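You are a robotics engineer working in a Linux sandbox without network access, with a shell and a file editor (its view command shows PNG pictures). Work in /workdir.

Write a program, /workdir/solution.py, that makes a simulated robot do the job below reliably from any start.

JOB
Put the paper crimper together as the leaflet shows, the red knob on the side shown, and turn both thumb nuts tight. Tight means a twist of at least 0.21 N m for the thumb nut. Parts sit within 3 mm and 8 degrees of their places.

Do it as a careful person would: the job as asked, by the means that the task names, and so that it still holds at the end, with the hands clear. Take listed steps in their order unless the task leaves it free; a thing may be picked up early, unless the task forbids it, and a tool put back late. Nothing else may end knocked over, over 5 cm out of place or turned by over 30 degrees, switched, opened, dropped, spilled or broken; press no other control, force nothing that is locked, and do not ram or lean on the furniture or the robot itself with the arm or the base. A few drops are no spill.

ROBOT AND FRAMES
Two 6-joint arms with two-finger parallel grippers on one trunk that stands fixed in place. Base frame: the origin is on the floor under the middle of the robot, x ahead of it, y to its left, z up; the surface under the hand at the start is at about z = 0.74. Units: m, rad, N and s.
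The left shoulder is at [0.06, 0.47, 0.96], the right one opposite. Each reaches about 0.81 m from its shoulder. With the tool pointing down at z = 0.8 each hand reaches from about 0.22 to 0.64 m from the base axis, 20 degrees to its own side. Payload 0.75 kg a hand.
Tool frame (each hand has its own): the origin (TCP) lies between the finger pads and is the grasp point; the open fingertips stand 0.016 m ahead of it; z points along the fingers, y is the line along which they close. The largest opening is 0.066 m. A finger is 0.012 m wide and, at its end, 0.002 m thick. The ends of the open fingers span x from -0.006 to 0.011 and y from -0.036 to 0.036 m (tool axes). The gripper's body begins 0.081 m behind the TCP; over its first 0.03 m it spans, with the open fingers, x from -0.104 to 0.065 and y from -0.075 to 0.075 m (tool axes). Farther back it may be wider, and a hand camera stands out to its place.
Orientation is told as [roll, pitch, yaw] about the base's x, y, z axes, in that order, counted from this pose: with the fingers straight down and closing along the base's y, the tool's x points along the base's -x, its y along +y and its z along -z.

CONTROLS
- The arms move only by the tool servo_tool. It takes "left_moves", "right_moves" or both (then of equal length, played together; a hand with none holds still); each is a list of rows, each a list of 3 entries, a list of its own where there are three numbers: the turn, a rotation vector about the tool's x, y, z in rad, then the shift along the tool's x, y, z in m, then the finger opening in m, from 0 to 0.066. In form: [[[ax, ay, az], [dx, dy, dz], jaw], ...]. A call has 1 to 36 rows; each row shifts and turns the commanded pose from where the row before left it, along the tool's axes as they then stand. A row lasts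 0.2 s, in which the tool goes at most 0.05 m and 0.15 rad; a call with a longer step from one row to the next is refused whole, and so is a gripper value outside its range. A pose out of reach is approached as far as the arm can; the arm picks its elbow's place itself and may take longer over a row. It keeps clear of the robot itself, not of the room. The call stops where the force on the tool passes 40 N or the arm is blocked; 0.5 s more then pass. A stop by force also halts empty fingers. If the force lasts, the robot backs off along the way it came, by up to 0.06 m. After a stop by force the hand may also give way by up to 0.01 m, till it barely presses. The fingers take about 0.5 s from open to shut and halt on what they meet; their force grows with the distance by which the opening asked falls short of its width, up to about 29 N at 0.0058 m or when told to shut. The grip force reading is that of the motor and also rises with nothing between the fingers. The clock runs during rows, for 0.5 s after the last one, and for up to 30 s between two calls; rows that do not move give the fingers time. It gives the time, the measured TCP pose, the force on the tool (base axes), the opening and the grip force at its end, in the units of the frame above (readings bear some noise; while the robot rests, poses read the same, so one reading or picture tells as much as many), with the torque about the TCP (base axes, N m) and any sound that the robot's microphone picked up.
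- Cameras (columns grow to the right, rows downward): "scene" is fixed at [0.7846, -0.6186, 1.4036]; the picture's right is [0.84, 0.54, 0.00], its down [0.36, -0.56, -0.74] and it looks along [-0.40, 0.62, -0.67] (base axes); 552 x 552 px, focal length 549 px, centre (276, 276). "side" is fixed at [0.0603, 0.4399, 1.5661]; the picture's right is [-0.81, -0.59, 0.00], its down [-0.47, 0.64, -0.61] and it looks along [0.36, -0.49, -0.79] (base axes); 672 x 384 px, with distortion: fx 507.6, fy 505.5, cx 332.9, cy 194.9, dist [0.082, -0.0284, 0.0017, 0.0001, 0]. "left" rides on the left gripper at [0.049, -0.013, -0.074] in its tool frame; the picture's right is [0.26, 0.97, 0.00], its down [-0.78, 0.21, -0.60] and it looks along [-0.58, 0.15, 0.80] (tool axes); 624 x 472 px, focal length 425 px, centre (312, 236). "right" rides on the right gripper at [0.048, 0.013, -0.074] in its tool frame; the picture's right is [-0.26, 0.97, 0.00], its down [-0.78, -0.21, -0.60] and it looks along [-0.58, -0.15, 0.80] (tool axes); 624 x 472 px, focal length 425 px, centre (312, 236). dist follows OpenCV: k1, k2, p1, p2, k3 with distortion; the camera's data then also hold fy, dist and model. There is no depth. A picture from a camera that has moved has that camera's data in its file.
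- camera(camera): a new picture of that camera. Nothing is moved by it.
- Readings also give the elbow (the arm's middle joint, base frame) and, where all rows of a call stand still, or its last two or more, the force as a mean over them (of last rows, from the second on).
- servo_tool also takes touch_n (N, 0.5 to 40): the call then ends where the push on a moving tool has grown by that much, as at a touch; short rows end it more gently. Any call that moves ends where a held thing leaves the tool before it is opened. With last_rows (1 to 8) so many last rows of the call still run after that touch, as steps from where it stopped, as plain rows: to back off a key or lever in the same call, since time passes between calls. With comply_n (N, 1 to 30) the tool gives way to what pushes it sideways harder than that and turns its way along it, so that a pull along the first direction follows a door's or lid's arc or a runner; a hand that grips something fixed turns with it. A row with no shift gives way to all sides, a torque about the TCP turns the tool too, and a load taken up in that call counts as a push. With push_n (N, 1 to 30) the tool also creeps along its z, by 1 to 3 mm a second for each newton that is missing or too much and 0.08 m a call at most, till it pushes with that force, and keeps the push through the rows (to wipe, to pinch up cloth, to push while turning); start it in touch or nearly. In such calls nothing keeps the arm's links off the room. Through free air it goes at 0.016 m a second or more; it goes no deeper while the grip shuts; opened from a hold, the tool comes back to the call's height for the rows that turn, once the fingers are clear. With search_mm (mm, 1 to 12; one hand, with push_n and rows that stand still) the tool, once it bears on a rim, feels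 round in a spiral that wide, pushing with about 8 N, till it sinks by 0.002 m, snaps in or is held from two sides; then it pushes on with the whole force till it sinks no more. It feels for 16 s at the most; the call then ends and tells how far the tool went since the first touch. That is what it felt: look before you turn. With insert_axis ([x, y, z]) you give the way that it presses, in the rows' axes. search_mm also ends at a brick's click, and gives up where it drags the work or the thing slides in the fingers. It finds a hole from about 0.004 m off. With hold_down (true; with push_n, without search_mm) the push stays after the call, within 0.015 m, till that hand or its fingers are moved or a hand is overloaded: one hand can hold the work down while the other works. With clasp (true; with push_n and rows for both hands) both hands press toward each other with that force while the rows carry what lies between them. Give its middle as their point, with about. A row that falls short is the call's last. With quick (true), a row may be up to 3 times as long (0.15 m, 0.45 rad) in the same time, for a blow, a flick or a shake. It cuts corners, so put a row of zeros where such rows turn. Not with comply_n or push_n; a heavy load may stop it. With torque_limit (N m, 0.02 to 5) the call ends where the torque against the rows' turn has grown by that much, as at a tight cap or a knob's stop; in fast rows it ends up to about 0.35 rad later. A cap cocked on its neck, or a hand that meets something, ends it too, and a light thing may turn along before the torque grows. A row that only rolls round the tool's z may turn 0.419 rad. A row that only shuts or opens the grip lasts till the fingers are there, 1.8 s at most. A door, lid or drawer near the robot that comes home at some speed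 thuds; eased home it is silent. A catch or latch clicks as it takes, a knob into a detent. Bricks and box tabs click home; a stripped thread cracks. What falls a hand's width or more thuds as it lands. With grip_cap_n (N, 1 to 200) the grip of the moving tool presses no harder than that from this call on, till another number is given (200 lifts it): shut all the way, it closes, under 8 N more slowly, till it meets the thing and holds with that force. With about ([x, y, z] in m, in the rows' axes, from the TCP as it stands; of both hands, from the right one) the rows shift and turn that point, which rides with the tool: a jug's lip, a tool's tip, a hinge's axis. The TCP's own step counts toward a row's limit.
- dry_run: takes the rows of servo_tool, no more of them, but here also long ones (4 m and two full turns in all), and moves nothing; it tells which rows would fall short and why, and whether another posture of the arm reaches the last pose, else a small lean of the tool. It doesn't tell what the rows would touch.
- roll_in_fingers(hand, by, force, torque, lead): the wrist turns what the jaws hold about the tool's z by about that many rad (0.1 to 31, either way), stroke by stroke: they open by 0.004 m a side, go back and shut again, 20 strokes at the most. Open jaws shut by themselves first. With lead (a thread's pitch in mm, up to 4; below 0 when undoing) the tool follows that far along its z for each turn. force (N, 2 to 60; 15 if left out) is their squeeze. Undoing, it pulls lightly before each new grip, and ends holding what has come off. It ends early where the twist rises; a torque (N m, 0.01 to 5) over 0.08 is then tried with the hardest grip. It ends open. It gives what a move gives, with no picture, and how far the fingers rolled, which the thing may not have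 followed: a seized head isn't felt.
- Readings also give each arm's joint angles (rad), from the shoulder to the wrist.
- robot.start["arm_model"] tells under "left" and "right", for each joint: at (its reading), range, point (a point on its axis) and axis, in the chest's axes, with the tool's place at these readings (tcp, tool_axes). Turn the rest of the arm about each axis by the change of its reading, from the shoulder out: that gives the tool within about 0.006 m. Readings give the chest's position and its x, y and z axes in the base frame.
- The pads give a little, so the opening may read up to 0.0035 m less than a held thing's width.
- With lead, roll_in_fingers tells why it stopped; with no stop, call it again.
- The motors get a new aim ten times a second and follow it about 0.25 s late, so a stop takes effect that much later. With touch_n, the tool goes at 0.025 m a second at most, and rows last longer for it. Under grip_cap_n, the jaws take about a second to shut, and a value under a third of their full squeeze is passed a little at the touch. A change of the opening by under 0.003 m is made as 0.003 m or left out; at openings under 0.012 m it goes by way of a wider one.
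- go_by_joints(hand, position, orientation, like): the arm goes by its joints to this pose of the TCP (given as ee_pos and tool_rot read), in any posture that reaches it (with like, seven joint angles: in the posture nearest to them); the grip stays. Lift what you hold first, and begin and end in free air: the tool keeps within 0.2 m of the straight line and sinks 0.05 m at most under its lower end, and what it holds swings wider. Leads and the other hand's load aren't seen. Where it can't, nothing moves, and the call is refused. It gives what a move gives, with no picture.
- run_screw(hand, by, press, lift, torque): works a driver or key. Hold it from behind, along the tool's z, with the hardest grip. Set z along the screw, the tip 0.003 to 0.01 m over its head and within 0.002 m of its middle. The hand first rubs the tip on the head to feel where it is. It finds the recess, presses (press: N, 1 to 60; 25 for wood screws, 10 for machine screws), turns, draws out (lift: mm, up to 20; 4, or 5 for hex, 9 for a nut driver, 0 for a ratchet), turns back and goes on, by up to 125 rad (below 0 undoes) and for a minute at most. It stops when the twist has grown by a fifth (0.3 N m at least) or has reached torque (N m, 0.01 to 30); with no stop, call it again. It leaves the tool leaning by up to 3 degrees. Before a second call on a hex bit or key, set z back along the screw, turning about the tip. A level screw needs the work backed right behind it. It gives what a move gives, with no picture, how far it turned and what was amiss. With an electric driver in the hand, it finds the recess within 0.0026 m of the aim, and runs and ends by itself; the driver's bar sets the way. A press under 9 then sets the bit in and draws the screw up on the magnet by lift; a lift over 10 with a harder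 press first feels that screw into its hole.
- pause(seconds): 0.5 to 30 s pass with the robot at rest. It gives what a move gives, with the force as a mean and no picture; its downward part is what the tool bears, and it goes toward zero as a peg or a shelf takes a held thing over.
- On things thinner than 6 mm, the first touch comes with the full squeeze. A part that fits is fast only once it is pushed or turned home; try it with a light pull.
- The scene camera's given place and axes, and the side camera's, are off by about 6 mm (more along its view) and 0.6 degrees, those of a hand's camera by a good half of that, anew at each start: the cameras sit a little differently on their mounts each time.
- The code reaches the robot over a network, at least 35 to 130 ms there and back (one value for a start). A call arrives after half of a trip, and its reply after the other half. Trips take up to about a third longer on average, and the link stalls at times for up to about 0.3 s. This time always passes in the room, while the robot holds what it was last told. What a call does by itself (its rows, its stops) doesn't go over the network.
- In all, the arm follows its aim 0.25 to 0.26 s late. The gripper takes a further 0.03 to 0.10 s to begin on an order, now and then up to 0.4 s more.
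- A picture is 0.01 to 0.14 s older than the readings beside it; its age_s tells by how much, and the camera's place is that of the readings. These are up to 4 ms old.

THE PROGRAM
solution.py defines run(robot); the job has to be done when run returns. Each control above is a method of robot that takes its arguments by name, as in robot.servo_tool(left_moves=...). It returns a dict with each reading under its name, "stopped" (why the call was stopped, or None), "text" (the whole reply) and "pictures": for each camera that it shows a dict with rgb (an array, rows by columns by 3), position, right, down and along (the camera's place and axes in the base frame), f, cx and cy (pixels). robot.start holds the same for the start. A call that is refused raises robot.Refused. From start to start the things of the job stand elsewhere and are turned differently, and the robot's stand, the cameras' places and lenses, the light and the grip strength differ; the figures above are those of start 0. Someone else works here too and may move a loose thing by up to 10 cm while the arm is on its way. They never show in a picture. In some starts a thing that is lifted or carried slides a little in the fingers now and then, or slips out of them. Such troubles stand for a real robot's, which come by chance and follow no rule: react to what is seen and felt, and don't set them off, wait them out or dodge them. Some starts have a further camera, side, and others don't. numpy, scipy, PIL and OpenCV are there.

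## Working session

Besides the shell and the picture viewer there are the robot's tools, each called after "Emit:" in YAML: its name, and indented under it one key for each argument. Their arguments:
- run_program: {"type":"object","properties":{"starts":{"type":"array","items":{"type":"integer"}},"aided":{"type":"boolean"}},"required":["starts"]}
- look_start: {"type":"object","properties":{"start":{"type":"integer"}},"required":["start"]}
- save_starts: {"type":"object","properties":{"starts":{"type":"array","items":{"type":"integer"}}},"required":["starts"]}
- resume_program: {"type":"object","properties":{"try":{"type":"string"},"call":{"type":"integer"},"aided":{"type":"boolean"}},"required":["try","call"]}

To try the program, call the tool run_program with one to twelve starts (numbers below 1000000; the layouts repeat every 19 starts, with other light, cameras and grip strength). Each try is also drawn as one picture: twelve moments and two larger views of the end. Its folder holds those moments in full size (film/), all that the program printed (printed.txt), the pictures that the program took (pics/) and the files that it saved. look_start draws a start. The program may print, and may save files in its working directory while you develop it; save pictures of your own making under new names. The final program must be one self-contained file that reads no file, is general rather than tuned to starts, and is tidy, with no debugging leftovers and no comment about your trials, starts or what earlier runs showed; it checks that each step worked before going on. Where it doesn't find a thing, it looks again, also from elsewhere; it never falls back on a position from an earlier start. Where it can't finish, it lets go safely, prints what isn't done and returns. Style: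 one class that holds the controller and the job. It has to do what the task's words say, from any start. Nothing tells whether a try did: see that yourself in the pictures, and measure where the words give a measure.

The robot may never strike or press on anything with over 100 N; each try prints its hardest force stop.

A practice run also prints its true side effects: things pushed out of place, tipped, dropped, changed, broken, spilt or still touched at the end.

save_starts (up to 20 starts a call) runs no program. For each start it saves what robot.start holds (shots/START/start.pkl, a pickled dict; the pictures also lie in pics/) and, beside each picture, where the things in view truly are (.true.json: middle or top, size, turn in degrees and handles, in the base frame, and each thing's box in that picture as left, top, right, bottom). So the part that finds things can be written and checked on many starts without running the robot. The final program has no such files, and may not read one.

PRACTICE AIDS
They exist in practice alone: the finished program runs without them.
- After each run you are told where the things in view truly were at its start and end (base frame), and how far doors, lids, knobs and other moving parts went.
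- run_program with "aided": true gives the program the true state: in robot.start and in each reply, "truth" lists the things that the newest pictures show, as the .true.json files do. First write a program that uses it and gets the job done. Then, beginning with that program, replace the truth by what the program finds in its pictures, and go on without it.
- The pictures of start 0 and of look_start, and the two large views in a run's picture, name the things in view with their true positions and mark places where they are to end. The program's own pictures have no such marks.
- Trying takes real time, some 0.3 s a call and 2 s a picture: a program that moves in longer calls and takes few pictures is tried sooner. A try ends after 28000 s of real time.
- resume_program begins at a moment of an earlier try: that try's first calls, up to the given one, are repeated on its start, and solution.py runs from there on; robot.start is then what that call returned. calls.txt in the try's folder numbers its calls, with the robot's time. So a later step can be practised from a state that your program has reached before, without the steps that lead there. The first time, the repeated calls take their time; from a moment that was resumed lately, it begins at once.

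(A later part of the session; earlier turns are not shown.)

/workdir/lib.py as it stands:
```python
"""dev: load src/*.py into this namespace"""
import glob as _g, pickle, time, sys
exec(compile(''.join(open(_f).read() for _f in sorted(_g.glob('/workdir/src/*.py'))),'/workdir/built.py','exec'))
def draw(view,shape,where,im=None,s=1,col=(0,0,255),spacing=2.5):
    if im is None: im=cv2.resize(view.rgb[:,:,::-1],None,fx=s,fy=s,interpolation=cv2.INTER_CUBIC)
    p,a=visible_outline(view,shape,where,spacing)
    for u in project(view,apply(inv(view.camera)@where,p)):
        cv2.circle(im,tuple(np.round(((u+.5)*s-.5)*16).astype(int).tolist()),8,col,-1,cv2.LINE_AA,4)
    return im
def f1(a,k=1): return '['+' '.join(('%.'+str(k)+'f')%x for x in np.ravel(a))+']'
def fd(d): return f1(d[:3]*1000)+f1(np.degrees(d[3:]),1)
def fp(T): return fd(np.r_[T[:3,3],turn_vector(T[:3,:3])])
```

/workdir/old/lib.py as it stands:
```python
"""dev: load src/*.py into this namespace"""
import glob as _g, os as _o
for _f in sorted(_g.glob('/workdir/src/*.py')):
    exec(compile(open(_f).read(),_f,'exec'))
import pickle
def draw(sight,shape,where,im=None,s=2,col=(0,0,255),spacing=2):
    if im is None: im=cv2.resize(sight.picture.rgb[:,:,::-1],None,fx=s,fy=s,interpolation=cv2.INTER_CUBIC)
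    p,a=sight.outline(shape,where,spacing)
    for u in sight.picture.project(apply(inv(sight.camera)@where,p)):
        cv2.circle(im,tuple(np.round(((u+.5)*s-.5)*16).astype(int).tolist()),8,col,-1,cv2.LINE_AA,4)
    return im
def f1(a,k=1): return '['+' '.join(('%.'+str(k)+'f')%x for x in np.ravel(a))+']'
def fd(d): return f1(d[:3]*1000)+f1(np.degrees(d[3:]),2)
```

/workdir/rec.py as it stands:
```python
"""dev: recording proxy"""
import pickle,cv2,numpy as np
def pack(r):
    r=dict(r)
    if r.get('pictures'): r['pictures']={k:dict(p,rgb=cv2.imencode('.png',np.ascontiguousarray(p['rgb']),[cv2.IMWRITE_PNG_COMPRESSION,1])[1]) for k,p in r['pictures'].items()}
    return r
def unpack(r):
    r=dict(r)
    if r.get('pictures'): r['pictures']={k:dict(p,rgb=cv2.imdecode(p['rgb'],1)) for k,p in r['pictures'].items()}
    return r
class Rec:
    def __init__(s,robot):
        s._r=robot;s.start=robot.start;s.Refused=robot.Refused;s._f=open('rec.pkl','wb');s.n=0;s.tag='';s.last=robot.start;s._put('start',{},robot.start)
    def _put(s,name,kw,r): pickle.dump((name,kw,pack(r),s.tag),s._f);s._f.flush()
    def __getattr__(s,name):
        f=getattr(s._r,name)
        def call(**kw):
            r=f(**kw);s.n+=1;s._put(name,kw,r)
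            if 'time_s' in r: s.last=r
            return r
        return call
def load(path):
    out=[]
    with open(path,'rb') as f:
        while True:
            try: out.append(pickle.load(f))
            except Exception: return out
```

```bash
cd /workdir && cat src/85_hand.py src/87_nut.py
```

```text
    # Taking and leaving parts

    def set_jaw(self, arm, opening):
        arm.jaw = min(opening, OPEN)
        return self.drive(arm, [], rest=1)

    def relocate(self, part, view, widely):
        """Finds a loose part again in a close view, near its last place or else anywhere in the view."""
        sort = part.sort
        self.orient(view, self.things(but=part))
        finds = [rated_fit(view, sort, part.pose, 1.5 * sort.slack)]
        if widely or not finds[0].good:
            finds += self.search(view, sort, 0.35)
        finds = [found for found in finds if found.good and found.shown > 0.2]
        if finds:
            part.pose = max(finds, key=lambda found: found.merit - 3 * length((found.pose - part.pose)[:3, 3])).pose
        return bool(finds)

    def hover(self, arm, part, goals, choice):
        """Brings the open hand over a part, looking and planning anew until it is there; gives the plan, if any."""
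        plan, seen = self.plan(arm, part, goals, choice), False
        for look in range(1, 7):
            if plan is None:
                break
            error = difference(self.tool(arm), plan.tool @ pose(-self.HOVER * Z))
            if seen and length(error[:3]) < 0.018 and length(error[3:]) < 15 * DEG:
                return plan
            self.make_way(arm)
            arm.jaw = OPEN
            self.travel(arm, plan.tool @ pose(-self.HOVER * Z))
            view = self.look(arm)
            seen = self.relocate(part, view, widely=True)
            if not seen:
                part.pose = None
                break
            self.spot_cradles([view], 0.5)
            plan = self.plan(arm, part, goals, choice, stay=0.05 * look)
        return None

    def close_in(self, arm, part, plan):
        """Puts the fingers round a part, after a last look from just above it; says whether it was still there."""
        room = self.room(hand_solids(plan.tool, plan.grip.width + 16 * MM)[1:], self.things(but=part))
        arm.jaw = min(plan.grip.width + np.clip(16 * MM + 2 * (room - 4 * MM), 8 * MM, 16 * MM), OPEN)
        skin = apply(inv(plan.tool) @ plan.start, part.sort.shape.skin)
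        self.glide(arm, plan.tool @ pose((skin[np.abs(skin[:, 0]) < 0.06, 2].min() - 22 * MM) * Z))
        part.pose = plan.start
        if not self.relocate(part, self.look(arm), widely=False) or length((part.pose - plan.start)[:3, 3]) > 6 * MM:
            return False
        goal = pose((part.pose - plan.start)[:3, 3]) @ plan.tool
        self.glide(arm, goal, speed=0.04)
        self.settle(arm, goal, 1.2 * MM, tries=3)
        return True

    def take(self, arm, part, goals, choice):
        """Grips a part so that it can be brought to a goal, and lifts it; gives the plan if the hand then holds it."""
        plan = self.hover(arm, part, goals, choice)
        if plan is None or not self.close_in(arm, part, plan):
            return None
        self.set_jaw(arm, 0)
        gripped, lay = self.tool(arm), part.pose
        if -4.5 * MM < arm.opening - plan.grip.width < 2 * MM:
            arm.held, part.pose = Record(part=part, pose=inv(plan.grip.tool), width=arm.opening), None
            arm.held.pose[[0, 2], 3] = (inv(gripped) @ lay)[[0, 2], 3]
            self.glide(arm, self.within_reach(arm, lifted(gripped, 0.035)))
            if self.inspect(arm, self.look(arm), 2.5):
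                return plan
            if self.holds(arm):
                self.glide(arm, lifted(gripped, 1.5 * MM))
        part.pose = lay
        self.let_go(arm, plan.grip.width + 10 * MM, self.HOVER)
        return None

    def holds(self, arm):
        return arm.held is not None and arm.opening > arm.held.width - 5 * MM

    def inspect(self, arm, view, slack):
        """Finds how the held part sits between the fingers, and says whether it is still there."""
        if not self.holds(arm):
            return False
        held, sort = arm.held, arm.held.part.sort
        self.orient(view, self.things())
        for scale in (slack, 5):
            basis = adjoint(inv(held.pose)) @ (scale * spread((1, 0.3, 1), (1, 2, 0.8)))
            basis[3:][np.diag(sort.slack)[3:] == 0] = 0
            found = rated_fit(view, sort, view.tool @ held.pose, basis)
            if found.match > 0.45 and 1.5 * found.match + found.fill > 1.25:
                held.pose = inv(view.tool) @ found.pose
                return True
        return False

    def let_go(self, arm, opening, back):
        """Opens the fingers and draws them back along their length."""
        self.set_jaw(arm, opening)
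        arm.held = None
        self.glide(arm, self.within_reach(arm, self.tool(arm) @ pose(-back * Z)), speed=0.08)

    def put_down(self, arm):
        """Sets what a hand holds, if it still does, down at a berth and looks how it lies."""
        held, part = arm.held, arm.held.part
        if self.holds(arm):
            ends, tilts = self.endings(part, self.berths(arm, part))
            _, end = self.easiest(arm, ends @ inv(held.pose), held.width + 7 * MM, self.things(), 3 * MM, 0.02, tilts)
            if end is None:
                raise RuntimeError(f"there is no place to put the {part.sort.name} down")
            self.travel(arm, self.within_reach(arm, lifted(ends[end] @ inv(held.pose), 0.02)))
        if not self.holds(arm):
            arm.held = None
            return
        self.inspect(arm, self.look(arm), 1.5)
        self.glide(arm, ends[end] @ inv(held.pose), speed=0.03)
        self.settle(arm, ends[end] @ inv(held.pose), 1.5 * MM, tries=2)
        self.let_go(arm, held.width + 12 * MM, 0.05)
        part.pose = ends[end]
        self.set_jaw(arm, OPEN)
        if not self.relocate(part, self.look(arm), widely=True):
            part.pose = None

    # Lowering parts into the frame

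    def over_seat(self, part, twin, height):
        """The tool pose that holds a part over its seat with its middle at a height in the frame."""
        return self.frame() @ lifted(part.seat, height - part.seat[2, 3]) @ twin @ inv(part.arm.held.pose)

    def held_height(self, arm):
        return (inv(self.frame()) @ self.tool(arm) @ arm.held.pose)[2, 3]

    def line_up(self, part, twin):
        """Sights a held part and the frame in one picture, then holds the part just over its way in."""
        arm = part.arm
        self.travel(arm, pose(-part.sort.aside * X) @ self.over_seat(part, twin, part.entry + 12 * MM))
        view = self.look(arm)
        if not self.inspect(arm, view, 1.2) or not self.check_frame(view):
            return False
        lowest = self.over_seat(part, twin, part.seat[2, 3] + part.sort.drop)
        if not self.reaches(arm, lowest) or self.room(hand_solids(lowest, arm.opening), self.things()) < -2 * MM:
            return False
        self.glide(arm, self.over_seat(part, twin, part.entry + 4 * MM))
        self.settle(arm, self.over_seat(part, twin, part.entry + 3 * MM), 0.8 * MM, tries=2)
        return True

    def wiggle(self, arm, tool, along, across):
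        """Leads the hand to and fro about a pose, along the rollers and across them."""
        phases = np.linspace(0, 2 * np.pi, 25)
        steps = np.c_[across * np.sin(2 * phases), along * np.sin(phases), 0 * phases] @ self.frame()[:3, :3].T
        return self.follow(arm, [self.joints(arm, pose(step) @ tool) for step in steps])

    def lower(self, part, twin):
        """Lowers a lined-up part to just over its seat, wiggling it where it catches; says whether it went in."""
        arm, last = part.arm, part.seat[2, 3] + part.sort.drop
        through = max(last, part.entry - 11 * MM)
        for height in np.linspace(through, last, int((through - last) / (13 * MM) + 0.7) + 1):
            goal = self.over_seat(part, twin, height)
            self.glide(arm, goal, speed=0.025)
            for along, across in np.array([(3, 0), (5, 1), (7, 2.5)]) * MM:
                if self.held_height(arm) > height + 4.5 * MM:
                    self.wiggle(arm, goal, along, across)
            if self.held_height(arm) > height + 4.5 * MM or not self.holds(arm):
                return False
        if self.held_height(arm) > last + 1.5 * MM:
            self.nudge(arm, np.r_[(last - self.held_height(arm)) * Z, 0, 0, 0])
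        return True

    def check_seat(self, part):
        """Looks, if need be from two places, whether a part that was let go is in its seat or sticks above it."""
        arm, shape = part.arm, part.sort.shape
        for step in ((0.02, 0, 0.015), (0, 0, 0)):
            part.pose = self.frame() @ part.seat
            view = self.look(arm)
            self.check_frame(view)
            self.orient(view, self.things(but=part))
            found = rated_fit(view, part.sort, self.frame() @ part.seat, spread((1, 1, 2), 1.5))
            if found.match > 0.5 and found.fill > 0.3 and length(found.twist[:3]) < 3 * MM:
                part.pose, part.seated = None, True
                pieces = [apply(part.seat, piece) for piece in shape.pieces] * (part.sort is not NUT)
                self.crimper = solid([piece / MM for piece in self.crimper.pieces + pieces])
                return True
            arm.jaw = OPEN
            self.glide(arm, self.within_reach(arm, pose(step) @ self.tool(arm)))
        rise = part.entry - part.seat[2, 3]
        found = rated_fit(view, part.sort, lifted(part.pose, rise / 2), spread((2, 2, rise / MM / 3 + 2), 5))
        part.pose = found.pose if found.good else None
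        return False

    def insert(self, part, twin):
        """Puts a held part into the frame, or else down again; says whether it is seated."""
        arm = part.arm
        for _ in range(3):
            if not self.line_up(part, twin):
                break
            if self.lower(part, twin):
                self.let_go(arm, arm.held.width + 7 * MM, max(0.04, 0.125 - part.seat[2, 3]))
                return self.check_seat(part)
            self.glide(arm, self.over_seat(part, twin, part.entry + 12 * MM), speed=0.04)
            self.place_frame(self.frame(), 2 * MM, 0.02)
        self.put_down(arm)
        return False

    # Turning the nuts

    def orbit(self, arm, roll, **options):
        """Turns the wrist to a roll, about the axis of the nut between the fingers."""
        pivot, course = inv(NUT.grips[0].tool)[:3, 3], []
        for angle in np.linspace(arm.q[5], roll, int(abs(roll - arm.q[5]) / 0.135) + 2)[1:]:
            q = np.r_[arm.q[:5], angle]
            shift = apply(self.tool(arm), pivot) - apply(self.tool(arm, q), pivot)
            course.append(q + self.joint_step(arm, np.r_[shift, 0, 0, 0], shoulder=False))
        return self.follow(arm, course, **options)

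    def round_nut(self, part):
        """The upright tool pose in which the fingers are round a nut, at the start of a stroke."""
        tool = pose((self.frame() @ part.seat)[:3, 3]) @ NUT.grips[0].tool
        for _ in range(3):
            tool = tool @ inv(NUT.grips[0].tool) @ turned((self.joints(part.arm, tool)[5] + self.STROKE) * Z)
            tool = tool @ NUT.grips[0].tool
        return tool

    def sight_nut(self, part):
        """Finds a nut on its stud from close by, which tells how far down it is and how the frame has slid."""
        view, where = self.look(part.arm), self.frame() @ part.seat
        found = rated_fit(view, NUT, where, spread((3, 3, 1.5), (0, 0, 12)))
        if found.good:
            part.seat = lifted(part.seat, (found.pose - where)[2, 3])
            self.place_frame(pose((found.pose - where)[:3, 3]) @ self.frame(), 1 * MM, 0.02)
        return found.good

    def wrench(self, arm):
        """Inches a gripped nut on, also past a slip of the fingers, and says whether it then resists as a tight one."""
        self.relax(arm)
        twists = [0]
        while len(twists) < 30 and arm.aim[5] < JOINT_RANGE[1, 5]:
            self.drive(arm, [arm.aim + (0.01 if arm.twist > self.TIGHT else 0.03) * ROLL], rest=1)
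            twists.append(arm.twist)
            if min(twists[-2:]) > self.TIGHT:
                return True
        return False

    def screw_down(self, part):
        """Turns a nut on its stud, stroke by stroke, and says whether it ends tight."""
        arm, tight = part.arm, False
        self.make_way(arm)
        arm.jaw = 0.042
        self.travel(arm, self.within_reach(arm, lifted(self.round_nut(part), 0.03)))
        self.check_frame(self.look(arm))
        for _ in range(18):
            if not self.sight_nut(part):
                break
            if length(difference(self.tool(arm), self.round_nut(part))[:3]) > 6 * MM:
                self.glide(arm, self.round_nut(part), speed=0.04)
            self.settle(arm, self.round_nut(part), 1.2 * MM, tries=3)
            self.relax(arm)
            self.set_jaw(arm, 0)
            if abs(arm.opening - NUT.grips[0].width + 1.5 * MM) < 2.5 * MM:
                tight = not self.orbit(arm, self.STROKE, torque_limit=0.25) and self.wrench(arm)
            self.relax(arm)
            self.set_jaw(arm, 0.042)
            if tight:
                tight = self.sight_nut(part)
                break
            self.orbit(arm, -self.STROKE)
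        self.let_go(arm, 0.042, 0.04)
        return tight
```

```bash
cd /workdir && cat src/90_job.py; cat devrun.py full.py lg
```

```text
    # The job

    def gaze(self, arm, place, aside=0.0):
        """Takes a picture of a place from well above it."""
        way = turn(8 * aside * Z) @ unit((place - arm.shoulder) * [1, 1, 0])
        tool = pose((place - 0.15 * way) * [1, 1, 0] + 0.96 * Z, turn(np.arctan2(way[1], way[0]) * Z) @ DOWN)
        self.travel(arm, self.within_reach(arm, tool))
        return self.snap(arm)

    def sweep(self, arm, aside=0.0):
        """Takes pictures from a hand's stations, or from a little aside of them, and of the frame if it is known."""
        self.make_way(arm)
        self.park(arm)
        views = []
        for x, y, z, yaw, pitch in STATIONS:
            rotation = turn((yaw * DEG + 5 * aside) * arm.side * Z) @ turn(pitch * DEG * Y) @ DOWN
            self.glide(arm, self.within_reach(arm, pose((x + aside, (y - aside) * arm.side, z), rotation)), speed=0.2)
            views.append(self.snap(arm))
        return views + ([self.gaze(arm, self.frame()[:3, 3], aside)] if self.errors.any() else [])

    def survey(self):
        """Calibrates both hands and maps the mat, the frame, the parts and the cradles."""
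        views = []
        for arm in self.arms.values():
            self.jump(arm, pose(HOME * [1, arm.side, 1], DOWN))
            arm.parked = True
        for arm in self.arms.values():
            own = self.sweep(arm)
            self.calibrate_camera(arm, own)
            if not self.find_frame(own) and not self.find_frame(self.sweep(arm, 0.05)):
                raise RuntimeError("the frame is not to be seen")
            views += own
        self.map_mat(views)
        self.spot_parts(views, 0.6)
        self.spot_cradles(views, 0.3)

    def hunt(self, part):
        """Looks for a part whose place is not known, with either hand and from more and more stations."""
        for (aside, shown), side in product(((0, 0.6), (0.05, 0.45), (-0.03, 0.3)), (1, -1)):
            if part.pose is None:
                self.spot_parts(self.sweep(self.arms[side * part.arm.side], aside), shown)
        if part.pose is None:
            raise RuntimeError(f"the {part.sort.name} is not to be seen")

    def check_frame(self, view):
        """Sights the frame, allowing if need be that it has slid; notes and says whether it was found."""
        for shift, angle in ((0.3 * MM, 0.003), (8 * MM, 0.08)):
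            self.place_frame(self.frame(), shift, angle)
            self.frame_lost = self.sight_frame(view) is None
            if not self.frame_lost:
                break
        return not self.frame_lost

    def hunt_frame(self):
        for aside, arm in product((0, 0.05), self.arms.values()):
            if self.frame_lost:
                self.place_frame(self.frame(), 0.05, 0.3)
                self.frame_lost = not self.find_frame(self.sweep(arm, aside))
        if self.frame_lost:
            raise RuntimeError("the frame is not to be seen")

    def work_spot(self):
        """The frame's nearest pose on the mat at which each hand stands upright over its own stud."""
        def cost(spot):
            overhang = -self.inside_mat(apply(spot, box(*FRAME.bounds.T))).min()
            return (8 * max(self.stretch(spot) - 0.56, 0) + 20 * max(overhang - 0.022, 0)
                    + length((spot - self.frame())[:3, 3]))

        places = product(np.arange(0.3, 0.6, 0.005), np.arange(-0.1, 0.1, 0.005), [MAT_TOP + FEET])
        return min(map(pose, places), key=cost)

    def stretch(self, where):
        """How far the farther stud is from its hand's shoulder, with the frame at a pose."""
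        return max(length((apply(where, part.seat[:3, 3]) - part.arm.shoulder)[:2]) for part in self.parts[-2:])

    def draw_frame(self):
        """Draws the frame by one of its towers to the work spot."""
        ends = np.array([self.frame(), self.spot])
        choice = sorted(product(self.arms.values(), STAND.grips),
                        key=lambda pair: self.strain(pair[0], ends @ pair[1].tool).sum())
        for arm, grip in choice:
            above, opening = grip.tool @ pose(-0.08 * Z), min(grip.width + 0.02, OPEN)
            if (all(self.reaches(arm, tool) for tool in (*ends @ grip.tool, *ends @ above))
                    and self.room(hand_solids(self.frame() @ grip.tool, opening), self.things()) > 4 * MM):
                break
        else:
            raise RuntimeError("no hand reaches the frame")
        self.make_way(arm)
        arm.jaw = OPEN
        self.travel(arm, self.frame() @ above)
        if not self.check_frame(self.snap(arm)):
            return
        arm.jaw = opening
        self.settle(arm, self.frame() @ above, 1.5 * MM, tries=2)
        self.glide(arm, self.frame() @ grip.tool)
        self.settle(arm, self.frame() @ grip.tool, 1.5 * MM, tries=3)
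        self.set_jaw(arm, 0)
        if abs(arm.opening - grip.width) < 3 * MM:
            self.haul(arm)
        self.relax(arm)
        self.let_go(arm, opening, 0.08)
        self.set_jaw(arm, OPEN)
        self.place_frame(self.frame(), 2 * MM, 0.02)
        self.check_frame(self.snap(arm))

    def haul(self, arm):
        """Slides the gripped frame to the work spot, aiming past it by as much as the frame's friction holds back."""
        hold = inv(self.frame()) @ self.tool(arm)
        self.glide(arm, self.spot @ hold, speed=0.04)
        for pulls_left in (3, 2, 1, 0):
            self.place_frame(self.tool(arm) @ inv(hold), 4 * MM, 0.08)
            self.sight_frame(self.snap(arm))
            hold, error = inv(self.frame()) @ self.tool(arm), difference(self.frame(), self.spot)
            if not pulls_left or length(error[:2]) < 5 * MM and abs(error[5]) < 5 * DEG:
                return
            goal = arm.aim + 0.8 * (self.joints(arm, self.spot @ hold) - arm.q)
            self.drive(arm, np.linspace(arm.aim, goal, 5)[1:])

    def awkward(self, part):
        """Whether a loose part is in the frame's way, or is a block that lies tipped or far from its hand."""
        skin = apply(part.pose, part.sort.shape.skin)
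        if not part.sort.spare_grips:
            return clearance(self.frame_way()[:-1], skin).min() < 0.01
        far = length((part.pose[:3, 3] - part.arm.shoulder)[:2]) > 0.58
        return clearance(self.frame_way(), skin).min() < 0.018 or far or abs(part.pose[2, 2]) < np.cos(14 * DEG)

    def shift(self, part):
        """Moves a part to a berth, with whichever hand does it more easily; says whether either could."""
        choice = part.sort.grips + part.sort.spare_grips
        plans = [self.plan(arm, part, self.berths(arm, part), choice) for arm in self.arms.values()]
        plan = min(filter(None, plans), key=lambda plan: plan.cost + 0.1 * (plan.arm is not part.arm), default=None)
        if plan and self.take(plan.arm, part, self.berths(plan.arm, part), choice):
            self.put_down(plan.arm)
        return plan is not None

    def frame_is_handy(self):
        yaw = difference(self.frame(), self.spot)[5]
        return not self.frame_lost and self.stretch(self.frame()) < self.stretch(self.spot) + 0.014 and abs(yaw) < 0.2

    def clear_way(self):
        """Moves the awkward parts to berths, the nearest first."""
        waiting = [part for part in self.parts if not part.seated]
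        for _ in range(4):
            for part in sorted(waiting, key=lambda part: np.inf if part.pose is None else part.pose[0, 3]):
                self.hunt(part)
                if self.awkward(part):
                    self.shift(part)

    def bring_frame(self):
        """Unless the frame stands within easy reach, clears its way and draws it to the work spot."""
        for _ in range(4):
            self.hunt_frame()
            if self.frame_is_handy():
                return
            self.clear_way()
            self.draw_frame()
        if not self.frame_is_handy():
            raise RuntimeError("the frame does not come within reach")

    def install(self, part):
        """Brings a part to its seat, starting anew wherever a step fails."""
        for attempt in range(8):
            self.bring_frame()
            self.hunt(part)
            goals = [lifted(self.frame() @ part.seat, part.sort.drop)]
            plan = self.plan(part.arm, part, goals, part.sort.grips)
            if plan is None or (attempt < 3 and part.sort.spare_grips and plan.cost > 0.3):
                if self.shift(part):
                    continue
            plan = self.take(part.arm, part, goals, part.sort.grips)
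            if plan and self.insert(part, plan.twin):
                return
        raise RuntimeError(f"the {part.sort.name} does not go into its place")

    def tighten(self, part, top):
        """Screws a nut down until it is tight, well below the top of its thread."""
        for _ in range(3):
            self.bring_frame()
            part.tight = self.screw_down(part) and part.seat[2, 3] < top - THREAD / 2
            if part.tight:
                return
        raise RuntimeError("a thumb nut does not screw down tight")

    def assemble(self):
        self.survey()
        self.spot = self.work_spot()
        nuts, top = self.parts[-2:], self.parts[-1].seat[2, 3]
        self.clear_way()
        for part in self.parts:
            self.install(part)
            if part.sort is NUT:
                self.tighten(part, top)
        self.tighten(nuts[0], top)

    def withdraw(self):
        """Puts down whatever a hand still holds and takes both hands clear."""
        for arm in self.arms.values():
            if arm.held:
                self.put_down(arm)
            if not arm.parked and arm.jaw == 0:
                self.let_go(arm, OPEN, 0.05)
            self.park(arm)

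    def run(self):
        for step in (self.assemble, self.withdraw):
            try:
                step()
            except (RuntimeError, self.robot.Refused) as trouble:
                print(f"Stopped: {trouble}")
        undone = [f"{part.sort.name} not in place" for part in self.parts if not part.seated]
        undone += [f"{part.arm.name} thumb nut not tight" for part in self.parts[-2:] if not part.tight]
        print("Not done: " + ", ".join(undone) if undone else "The crimper is put together and both nuts are tight.")


def run(robot):
    CrimperAssembly(robot).run()
"""dev: logging + checkpoints around the controller"""
import sys,os; sys.path.insert(0,'/workdir')
import lib
from lib import *
from rec import Rec
SORTS={s.name:s for s in (KNOB_ROLLER,PLAIN_ROLLER,BRIDGE,FEED_PLATE,NUT,BRASS,NYLON)}
LOG=open('log.txt','w')
class Dev(CrimperAssembly):
    depth=0
    def log(s,*a):
        print('%4d %5.0f '%(s.robot.n+s.n0,s.robot.last.get('time_s',0))+' '*Dev.depth+' '.join(map(str,a)),file=LOG,flush=True)
    def save(s,name):
        d={k:v for k,v in s.__dict__.items() if k not in('robot',)}
        class P(pickle.Pickler):
            def persistent_id(_,o):
                if isinstance(o,Record) and getattr(o,'name',None) in SORTS and hasattr(o,'lies'): return o.name
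        with open('state_%d.pkl'%(s.robot.n+s.n0),'wb') as f: P(f).dump(d)
        s.log('CHECKPOINT',name)
    def restore(s,path):
        class U(pickle.Unpickler):
            def persistent_load(_,k): return SORTS[k]
        s.__dict__.update(U(open(path,'rb')).load()); s.n0=int(path.split('_')[-1][:-4])
    def read(s,r):
        if r.get('stopped') or 'out of reach' in r.get('text','') or 'sound' in r.get('text','').lower():
            s.log('!!',r.get('stopped'),[l for l in r['text'].split('\n') if not l.startswith(('left_','right_','time_s','chest'))])
        return super().read(r)
def brief(x):
    if isinstance(x,Record):
        if hasattr(x,'match'): return 'm%.2f n%d %s'%(x.match,x.count,fd(x.twist))+(' f%.2f s%.2f'%(x.fill,x.shown) if hasattr(x,'fill') else '')
        if hasattr(x,'grip'): return 'plan c%.2f lean %.0f>%.0f at %s'%(x.cost,np.degrees(np.arccos(-x.tool[2,2])),np.degrees(np.arccos(-(x.end@x.grip.tool)[2,2])),f1(x.start[:3,3]*1000,0))
        if hasattr(x,'sort'): return x.sort.name.split()[0]+'.'+x.arm.name[0]
        if hasattr(x,'shoulder'): return x.name[0]
        return ''
    if isinstance(x,np.ndarray) and x.shape==(4,4): return f1(x[:3,3]*1000,0)
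    if isinstance(x,(bool,np.bool_,type(None),str,int)): return str(x)
    if isinstance(x,float): return '%.4f'%x
    return ''
def wrap(name,extra=None,enter=False):
    f=getattr(CrimperAssembly,name,None)
    if f is None: return
    def g(s,*a,**k):
        if enter: s.log('>'+name,*[brief(x) for x in a])
        Dev.depth+=1
        try: r=f(s,*a,**k)
        finally: Dev.depth-=1
        s.log(name,*[brief(x) for x in a],'->',brief(r),extra(s,*a) if extra else '')
        return r
    setattr(Dev,name,g)
err=lambda s,a,g,*_:fd(difference(s.tool(a),g))
for n in('travel','glide','settle','wiggle'): wrap(n,err)
for n in('plan','sight_frame','line_up','lower','let_go','close_in','hover','find_frame','wrench'): wrap(n)
wrap('check_seat'); wrap('orbit',lambda s,a,*_:'jaw %.1f T %.2f z %.1f'%(a.opening*1000,a.twist,(s.tool(a)[2,3]-MAT_TOP)*1000))
wrap('sight_nut',lambda s,p:'z %.1f frame %s'%(p.seat[2,3]*1000,f1(s.errors[18:]*[1000,1000,57.3])))
wrap('relocate',lambda s,p,*_:fp(p.pose) if p.pose is not None else '')
wrap('inspect',lambda s,a,*_:fp(a.held.pose) if a.held else '')
wrap('set_jaw',lambda s,a,*_:'%.1f'%(a.opening*1000))
wrap('sweep')
for n in('take','put_down','insert'): wrap(n,enter=True)
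def check(name):
    f=getattr(Dev,name)
    def g(s,*a):
        s.save(name); return f(s,*a)
    setattr(Dev,name,g)
for n in('draw_frame','install','shift','tighten'): wrap(n,lambda s,*_:f1(s.errors[18:]*[1000,1000,57.3]),enter=True); check(n)
def rf(*a):
    r=_fit(*a); FITS.append(r); return r
FITS=[]
def tell(name):
    f=getattr(Dev,name)
    def g(s,*a,**k):
        FITS.clear(); r=f(s,*a,**k)
        if FITS: s.log('  fit',*[brief(x) for x in FITS[:2]])
        return r
    setattr(Dev,name,g)
for n in('check_seat','inspect'): tell(n)
_fit=lib.rated_fit; lib.rated_fit=rf
def start(robot,state=None):
    r=Rec(robot)
    if state:
        c=Dev.__new__(Dev); c.robot=r; c.restore(state); c.read(robot.start)
    else:
        Dev.n0=0; c=Dev(r)
    return c
import sys; sys.path.insert(0,'/workdir')
from devrun import *
def run(robot):
    start(robot).run()
#!/bin/bash
# lg start [from-pattern]: log of the newest run of that start
d=$(ls -d /workdir/runs/*_start$1 | tail -1); echo $d
sed -n "/${2:-CHECKPOINT survey}/,\$p" $d/log.txt | cut -c1-${W:-130}
```

```bash
cd /workdir && ./build dev
```

```text
1513 lines
```

Emit:
run_program:
  starts: [20,29,27,36,32,37]

```text
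start 20: the program ran to its end; ended at 816 s after 496 calls; force stops 0; side effects: none; picture: runs/037_start20/film.png
truly, at the start (base frame, m): roller with red knob middle [0.473, -0.321, 0.767], turned 153.0 degrees; plain roller middle [0.654, -0.285, 0.777], turned -90.0 degrees; brass spacer block middle [0.387, -0.065, 0.758], turned -99.0 degrees; nylon pressure block middle [0.4, -0.11, 0.757], turned -36.0 degrees; brass spacer block middle [0.557, -0.132, 0.758], turned 15.0 degrees; nylon pressure block middle [0.495, 0.215, 0.757], turned -131.0 degrees; crimper bridge middle [0.65, 0.235, 0.761], turned -90.0 degrees; feed plate middle [0.555, 0.285, 0.762], turned -90.0 degrees; thumb nut middle [0.398, 0.347, 0.756], turned -178.0 degrees; thumb nut middle [0.459, -0.414, 0.756], turned -117.0 degrees; crimper frame middle [0.568, -0.025, 0.808], turned -90.0 degrees; crimper project board middle [0.55, -0.025, 0.759], turned -90.0 degrees
truly, at the end (base frame, m): roller with red knob middle [0.445, -0.037, 0.791], turned -92.0 degrees; plain roller middle [0.446, -0.021, 0.823], turned -92.0 degrees; brass spacer block middle [0.447, 0.036, 0.808], turned -92.0 degrees; nylon pressure block middle [0.443, -0.079, 0.836], turned -92.0 degrees; nylon pressure block middle [0.447, 0.036, 0.839], turned 88.0 degrees; crimper bridge middle [0.469, 0.188, 0.753], turned -91.0 degrees; feed plate middle [0.391, -0.019, 0.797], turned 88.0 degrees; thumb nut middle [0.398, 0.347, 0.756], turned -178.0 degrees; thumb nut middle [0.459, -0.414, 0.756], turned -117.0 degrees
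Stopped: the bridge does not go into its place
Not done: bridge not in place, thumb nut not in place, thumb nut not in place, left thumb nut not tight, right thumb nut not tight

start 29: the program ran to its end; ended at 447 s after 270 calls; force stops 0; side effects: none; picture: runs/037_start29/film.png
truly, at the start (base frame, m): roller with red knob middle [0.569, -0.3, 0.777], turned -90.0 degrees; plain roller middle [0.654, -0.285, 0.777], turned -90.0 degrees; brass spacer block middle [0.411, -0.143, 0.758], turned 61.0 degrees; nylon pressure block middle [0.437, -0.099, 0.757], turned -22.0 degrees; brass spacer block middle [0.393, -0.296, 0.758], turned -180.0 degrees; nylon pressure block middle [0.429, -0.026, 0.757], turned 72.0 degrees; crimper bridge middle [0.65, 0.235, 0.761], turned -90.0 degrees; feed plate middle [0.555, 0.285, 0.762], turned -90.0 degrees; thumb nut middle [0.406, 0.336, 0.756], turned 68.0 degrees; thumb nut middle [0.418, -0.383, 0.756], turned -51.0 degrees; crimper frame middle [0.568, -0.025, 0.808], turned -90.0 degrees; crimper project board middle [0.55, -0.025, 0.759], turned -90.0 degrees
truly, at the end (base frame, m): roller with red knob middle [0.437, -0.035, 0.791], turned -91.0 degrees; plain roller middle [0.437, -0.02, 0.823], turned -91.0 degrees; brass spacer block middle [0.438, 0.039, 0.806], turned 89.0 degrees; nylon pressure block middle [0.436, -0.078, 0.838], turned -91.0 degrees; brass spacer block middle [0.436, -0.078, 0.808], turned -91.0 degrees; nylon pressure block middle [0.438, 0.038, 0.837], turned 89.0 degrees; crimper bridge middle [0.65, 0.235, 0.761], turned -90.0 degrees; feed plate middle [0.384, -0.019, 0.797], turned 89.0 degrees; thumb nut middle [0.406, 0.336,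 0.756], turned 68.0 degrees; thumb nut middle [0.418, -0.383, 0.756], turned -51.0 degrees
Stopped: the bridge does not go into its place
Not done: bridge not in place, thumb nut not in place, thumb nut not in place, left thumb nut not tight, right thumb nut not tight

start 27: the program ran to its end; ended at 955 s after 547 calls; force stops 0; side effects: none; picture: runs/037_start27/film.png
truly, at the start (base frame, m): roller with red knob middle [0.519, -0.25, 0.777], turned -90.0 degrees; plain roller middle [0.604, -0.235, 0.777], turned -90.0 degrees; brass spacer block middle [0.354, 0.15, 0.758], turned -143.0 degrees; nylon pressure block middle [0.397, 0.278, 0.757], turned -17.0 degrees; brass spacer block middle [0.35, -0.039, 0.758], turned 88.0 degrees; nylon pressure block middle [0.321, 0.314, 0.751], turned -87.0 degrees; crimper bridge middle [0.6, 0.285, 0.761], turned -90.0 degrees; feed plate middle [0.505, 0.335, 0.762], turned -90.0 degrees; thumb nut middle [0.369, 0.379, 0.756], turned 0.0 degrees; thumb nut middle [0.38, -0.338, 0.756], turned -17.0 degrees; crimper frame middle [0.518, 0.025, 0.808], turned -90.0 degrees; crimper project board middle [0.5, 0.025, 0.759], turned -90.0 degrees
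truly, at the end (base frame, m): roller with red knob middle [0.442, -0.026, 0.791], turned -85.0 degrees; plain roller middle [0.441, -0.012, 0.822], turned -85.0 degrees; brass spacer block middle [0.436, 0.047, 0.806], turned -85.0 degrees; nylon pressure block middle [0.446, -0.069, 0.836], turned -85.0 degrees; brass spacer block middle [0.446, -0.069, 0.806], turned 95.0 degrees; nylon pressure block middle [0.436, 0.047, 0.836], turned -85.0 degrees; crimper bridge middle [0.441, -0.012, 0.849], turned -85.0 degrees; feed plate middle [0.388, -0.016, 0.797], turned -85.0 degrees; thumb nut middle [0.419, 0.045, 0.861], turned 1.0 degrees; thumb nut middle [0.463, -0.068, 0.861], turned -145.0 degrees
The crimper is put together and both nuts are tight.

start 36: the program ran to its end; ended at 918 s after 538 calls; force stops 0; side effects: none; picture: runs/037_start36/film.png
truly, at the start (base frame, m): roller with red knob middle [0.519, -0.2, 0.777], turned -90.0 degrees; plain roller middle [0.604, -0.185, 0.777], turned -90.0 degrees; brass spacer block middle [0.314, -0.053, 0.751], turned 111.0 degrees; nylon pressure block middle [0.311, 0.054, 0.751], turned 78.0 degrees; brass spacer block middle [0.425, 0.027, 0.758], turned 58.0 degrees; nylon pressure block middle [0.432, 0.269, 0.757], turned -54.0 degrees; crimper bridge middle [0.6, 0.335, 0.761], turned -90.0 degrees; feed plate middle [0.505, 0.385, 0.762], turned -90.0 degrees; thumb nut middle [0.381, 0.405, 0.756], turned -107.0 degrees; thumb nut middle [0.403, -0.26, 0.756], turned 20.0 degrees; crimper frame middle [0.518, 0.075, 0.808], turned -90.0 degrees; crimper project board middle [0.5, 0.075, 0.759], turned -90.0 degrees
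truly, at the end (base frame, m): roller with red knob middle [0.44, -0.026, 0.791], turned -86.0 degrees; plain roller middle [0.44, -0.012, 0.822], turned -86.0 degrees; brass spacer block middle [0.444, -0.07, 0.806], turned 94.0 degrees; nylon pressure block middle [0.444, -0.07, 0.836], turned 94.0 degrees; brass spacer block middle [0.435, 0.047, 0.806], turned 94.0 degrees; nylon pressure block middle [0.436, 0.046, 0.836], turned -86.0 degrees; crimper bridge middle [0.439, -0.012, 0.849], turned -86.0 degrees; feed plate middle [0.386, -0.015, 0.797], turned 94.0 degrees; thumb nut middle [0.418, 0.045, 0.861], turned -136.0 degrees; thumb nut middle [0.46, -0.068, 0.861], turned -110.0 degrees
The crimper is put together and both nuts are tight.

start 32: the program ran to its end; ended at 923 s after 556 calls; force stops 0; side effects: none; picture: runs/037_start32/film.png
truly, at the start (base frame, m): roller with red knob middle [0.519, -0.25, 0.777], turned -90.0 degrees; plain roller middle [0.604, -0.235, 0.777], turned -90.0 degrees; brass spacer block middle [0.317, 0.004, 0.751], turned -86.0 degrees; nylon pressure block middle [0.459, -0.086, 0.757], turned 131.0 degrees; brass spacer block middle [0.39, -0.136, 0.758], turned 119.0 degrees; nylon pressure block middle [0.411, 0.06, 0.757], turned -98.0 degrees; crimper bridge middle [0.6, 0.285, 0.761], turned -90.0 degrees; feed plate middle [0.505, 0.335, 0.762], turned -90.0 degrees; thumb nut middle [0.358, 0.366, 0.756], turned 123.0 degrees; thumb nut middle [0.394, -0.361, 0.756], turned 143.0 degrees; crimper frame middle [0.518, 0.025, 0.808], turned -90.0 degrees; crimper project board middle [0.5, 0.025, 0.759], turned -90.0 degrees
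truly, at the end (base frame, m): roller with red knob middle [0.435, -0.036, 0.791], turned -94.0 degrees; plain roller middle [0.436, -0.022, 0.822], turned -94.0 degrees; brass spacer block middle [0.44, 0.037, 0.806], turned -94.0 degrees; nylon pressure block middle [0.432, -0.08, 0.836], turned 86.0 degrees; brass spacer block middle [0.432, -0.08, 0.806], turned 86.0 degrees; crimper bridge middle [0.436, -0.022, 0.849], turned -94.0 degrees; feed plate middle [0.383, -0.017, 0.797], turned 86.0 degrees; thumb nut middle [0.423, 0.038, 0.861], turned 108.0 degrees; thumb nut middle [0.449, -0.08, 0.861], turned -19.0 degrees
The crimper is put together and both nuts are tight.

start 37: the program ran to its end; ended at 881 s after 529 calls; force stops 0; side effects: none; picture: runs/037_start37/film.png
truly, at the start (base frame, m): roller with red knob middle [0.364, -0.217, 0.767], turned -1.0 degrees; plain roller middle [0.554, -0.185, 0.777], turned -90.0 degrees; brass spacer block middle [0.267, 0.128, 0.751], turned -88.0 degrees; nylon pressure block middle [0.372, 0.29, 0.757], turned 82.0 degrees; brass spacer block middle [0.484, -0.106, 0.758], turned -80.0 degrees; nylon pressure block middle [0.305, 0.247, 0.757], turned -14.0 degrees; crimper bridge middle [0.55, 0.335, 0.761], turned -90.0 degrees; feed plate middle [0.455, 0.385, 0.762], turned -90.0 degrees; thumb nut middle [0.343, 0.423, 0.756], turned -25.0 degrees; thumb nut middle [0.362, -0.295, 0.756], turned 165.0 degrees; crimper frame middle [0.467, 0.075, 0.808], turned -90.0 degrees; crimper project board middle [0.45, 0.075, 0.759], turned -90.0 degrees
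truly, at the end (base frame, m): roller with red knob middle [0.417, -0.008, 0.791], turned -88.0 degrees; plain roller middle [0.416, 0.007, 0.822], turned -88.0 degrees; brass spacer block middle [0.415, 0.065, 0.806], turned -88.0 degrees; nylon pressure block middle [0.414, 0.065, 0.836], turned 92.0 degrees; brass spacer block middle [0.418, -0.051, 0.806], turned -88.0 degrees; nylon pressure block middle [0.418, -0.051, 0.836], turned -88.0 degrees; crimper bridge middle [0.416, 0.007, 0.849], turned -88.0 degrees; feed plate middle [0.363, 0.005, 0.797], turned -88.0 degrees; thumb nut middle [0.398, 0.064, 0.861], turned -49.0 degrees; thumb nut middle [0.435, -0.051, 0.861], turned 73.0 degrees
The crimper is put together and both nuts are tight.
```

```bash
cd /workdir && grep -n "bridge" runs/037_start29/log.txt | head -5; ./lg 29 ">install bridge" | head -90
```

```text
470: 268   438 >install bridge.l
471: 268   438  plan l bridge.l   -> None 
473: 268   438  >shift bridge.l
474: 268   438   plan l bridge.l   -> None 
475: 268   438   plan r bridge.l   -> None 
/workdir/runs/037_start29
 268   438 >install bridge.l
 268   438  plan l bridge.l   -> None 
 268   438  CHECKPOINT shift
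 268   438  >shift bridge.l
 268   438   plan l bridge.l   -> None 
 268   438   plan r bridge.l   -> None 
 268   438  shift bridge.l -> False [441.1 -16.8 -0.4]
 268   438  >take l bridge.l  
 268   438    plan l bridge.l   -> None 
 268   438   hover l bridge.l   -> None 
 268   438  take l bridge.l   -> None 
 268   438  plan l bridge.l   -> None 
 268   438  CHECKPOINT shift
 268   438  >shift bridge.l
 268   438   plan l bridge.l   -> None 
 268   438   plan r bridge.l   -> None 
 268   438  shift bridge.l -> False [441.1 -16.8 -0.4]
 268   438  >take l bridge.l  
 268   438    plan l bridge.l   -> None 
 268   438   hover l bridge.l   -> None 
 268   438  take l bridge.l   -> None 
 268   438  plan l bridge.l   -> None 
 268   438  CHECKPOINT shift
 268   438  >shift bridge.l
 268   438   plan l bridge.l   -> None 
 268   438   plan r bridge.l   -> None 
 268   438  shift bridge.l -> False [441.1 -16.8 -0.4]
 268   438  >take l bridge.l  
 268   438    plan l bridge.l   -> None 
 268   438   hover l bridge.l   -> None 
 268   438  take l bridge.l   -> None 
 268   438  plan l bridge.l   -> None 
 268   438  CHECKPOINT shift
 268   438  >shift bridge.l
 268   438   plan l bridge.l   -> None 
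 268   438   plan r bridge.l   -> None 
 268   438  shift bridge.l -> False [441.1 -16.8 -0.4]
 268   438  >take l bridge.l  
 268   438    plan l bridge.l   -> None 
 268   438   hover l bridge.l   -> None 
 268   438  take l bridge.l   -> None 
 268   438  plan l bridge.l   -> None 
 268   438  CHECKPOINT shift
 268   438  >shift bridge.l
 268   438   plan l bridge.l   -> None 
 268   438   plan r bridge.l   -> None 
 268   438  shift bridge.l -> False [441.1 -16.8 -0.4]
 268   438  >take l bridge.l  
 268   438    plan l bridge.l   -> None 
 268   438   hover l bridge.l   -> None 
 268   438  take l bridge.l   -> None 
 268   438  plan l bridge.l   -> None 
 268   438  CHECKPOINT shift
 268   438  >shift bridge.l
 268   438   plan l bridge.l   -> None 
 268   438   plan r bridge.l   -> None 
 268   438  shift bridge.l -> False [441.1 -16.8 -0.4]
 268   438  >take l bridge.l  
 268   438    plan l bridge.l   -> None 
 268   438   hover l bridge.l   -> None 
 268   438  take l bridge.l   -> None 
 268   438  plan l bridge.l   -> None 
 268   438  CHECKPOINT shift
 268   438  >shift bridge.l
 268   438   plan l bridge.l   -> None 
 268   438   plan r bridge.l   -> None 
 268   438  shift bridge.l -> False [441.1 -16.8 -0.4]
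 268   438  >take l bridge.l  
 268   438    plan l bridge.l   -> None 
 268   438   hover l bridge.l   -> None 
 268   438  take l bridge.l   -> None 
 268   438  plan l bridge.l   -> None 
 268   438  CHECKPOINT shift
 268   438  >shift bridge.l
 268   438   plan l bridge.l   -> None 
 268   438   plan r bridge.l   -> None 
 268   438  shift bridge.l -> False [441.1 -16.8 -0.4]
 268   438  >take l bridge.l  
 268   438    plan l bridge.l   -> None 
 268   438   hover l bridge.l   -> None 
 268   438  take l bridge.l   -> None 
 269   446 travel r [240 -420 1000] -> True [0.5 0.6 0.3][0.1 -0.0 0.1]
```

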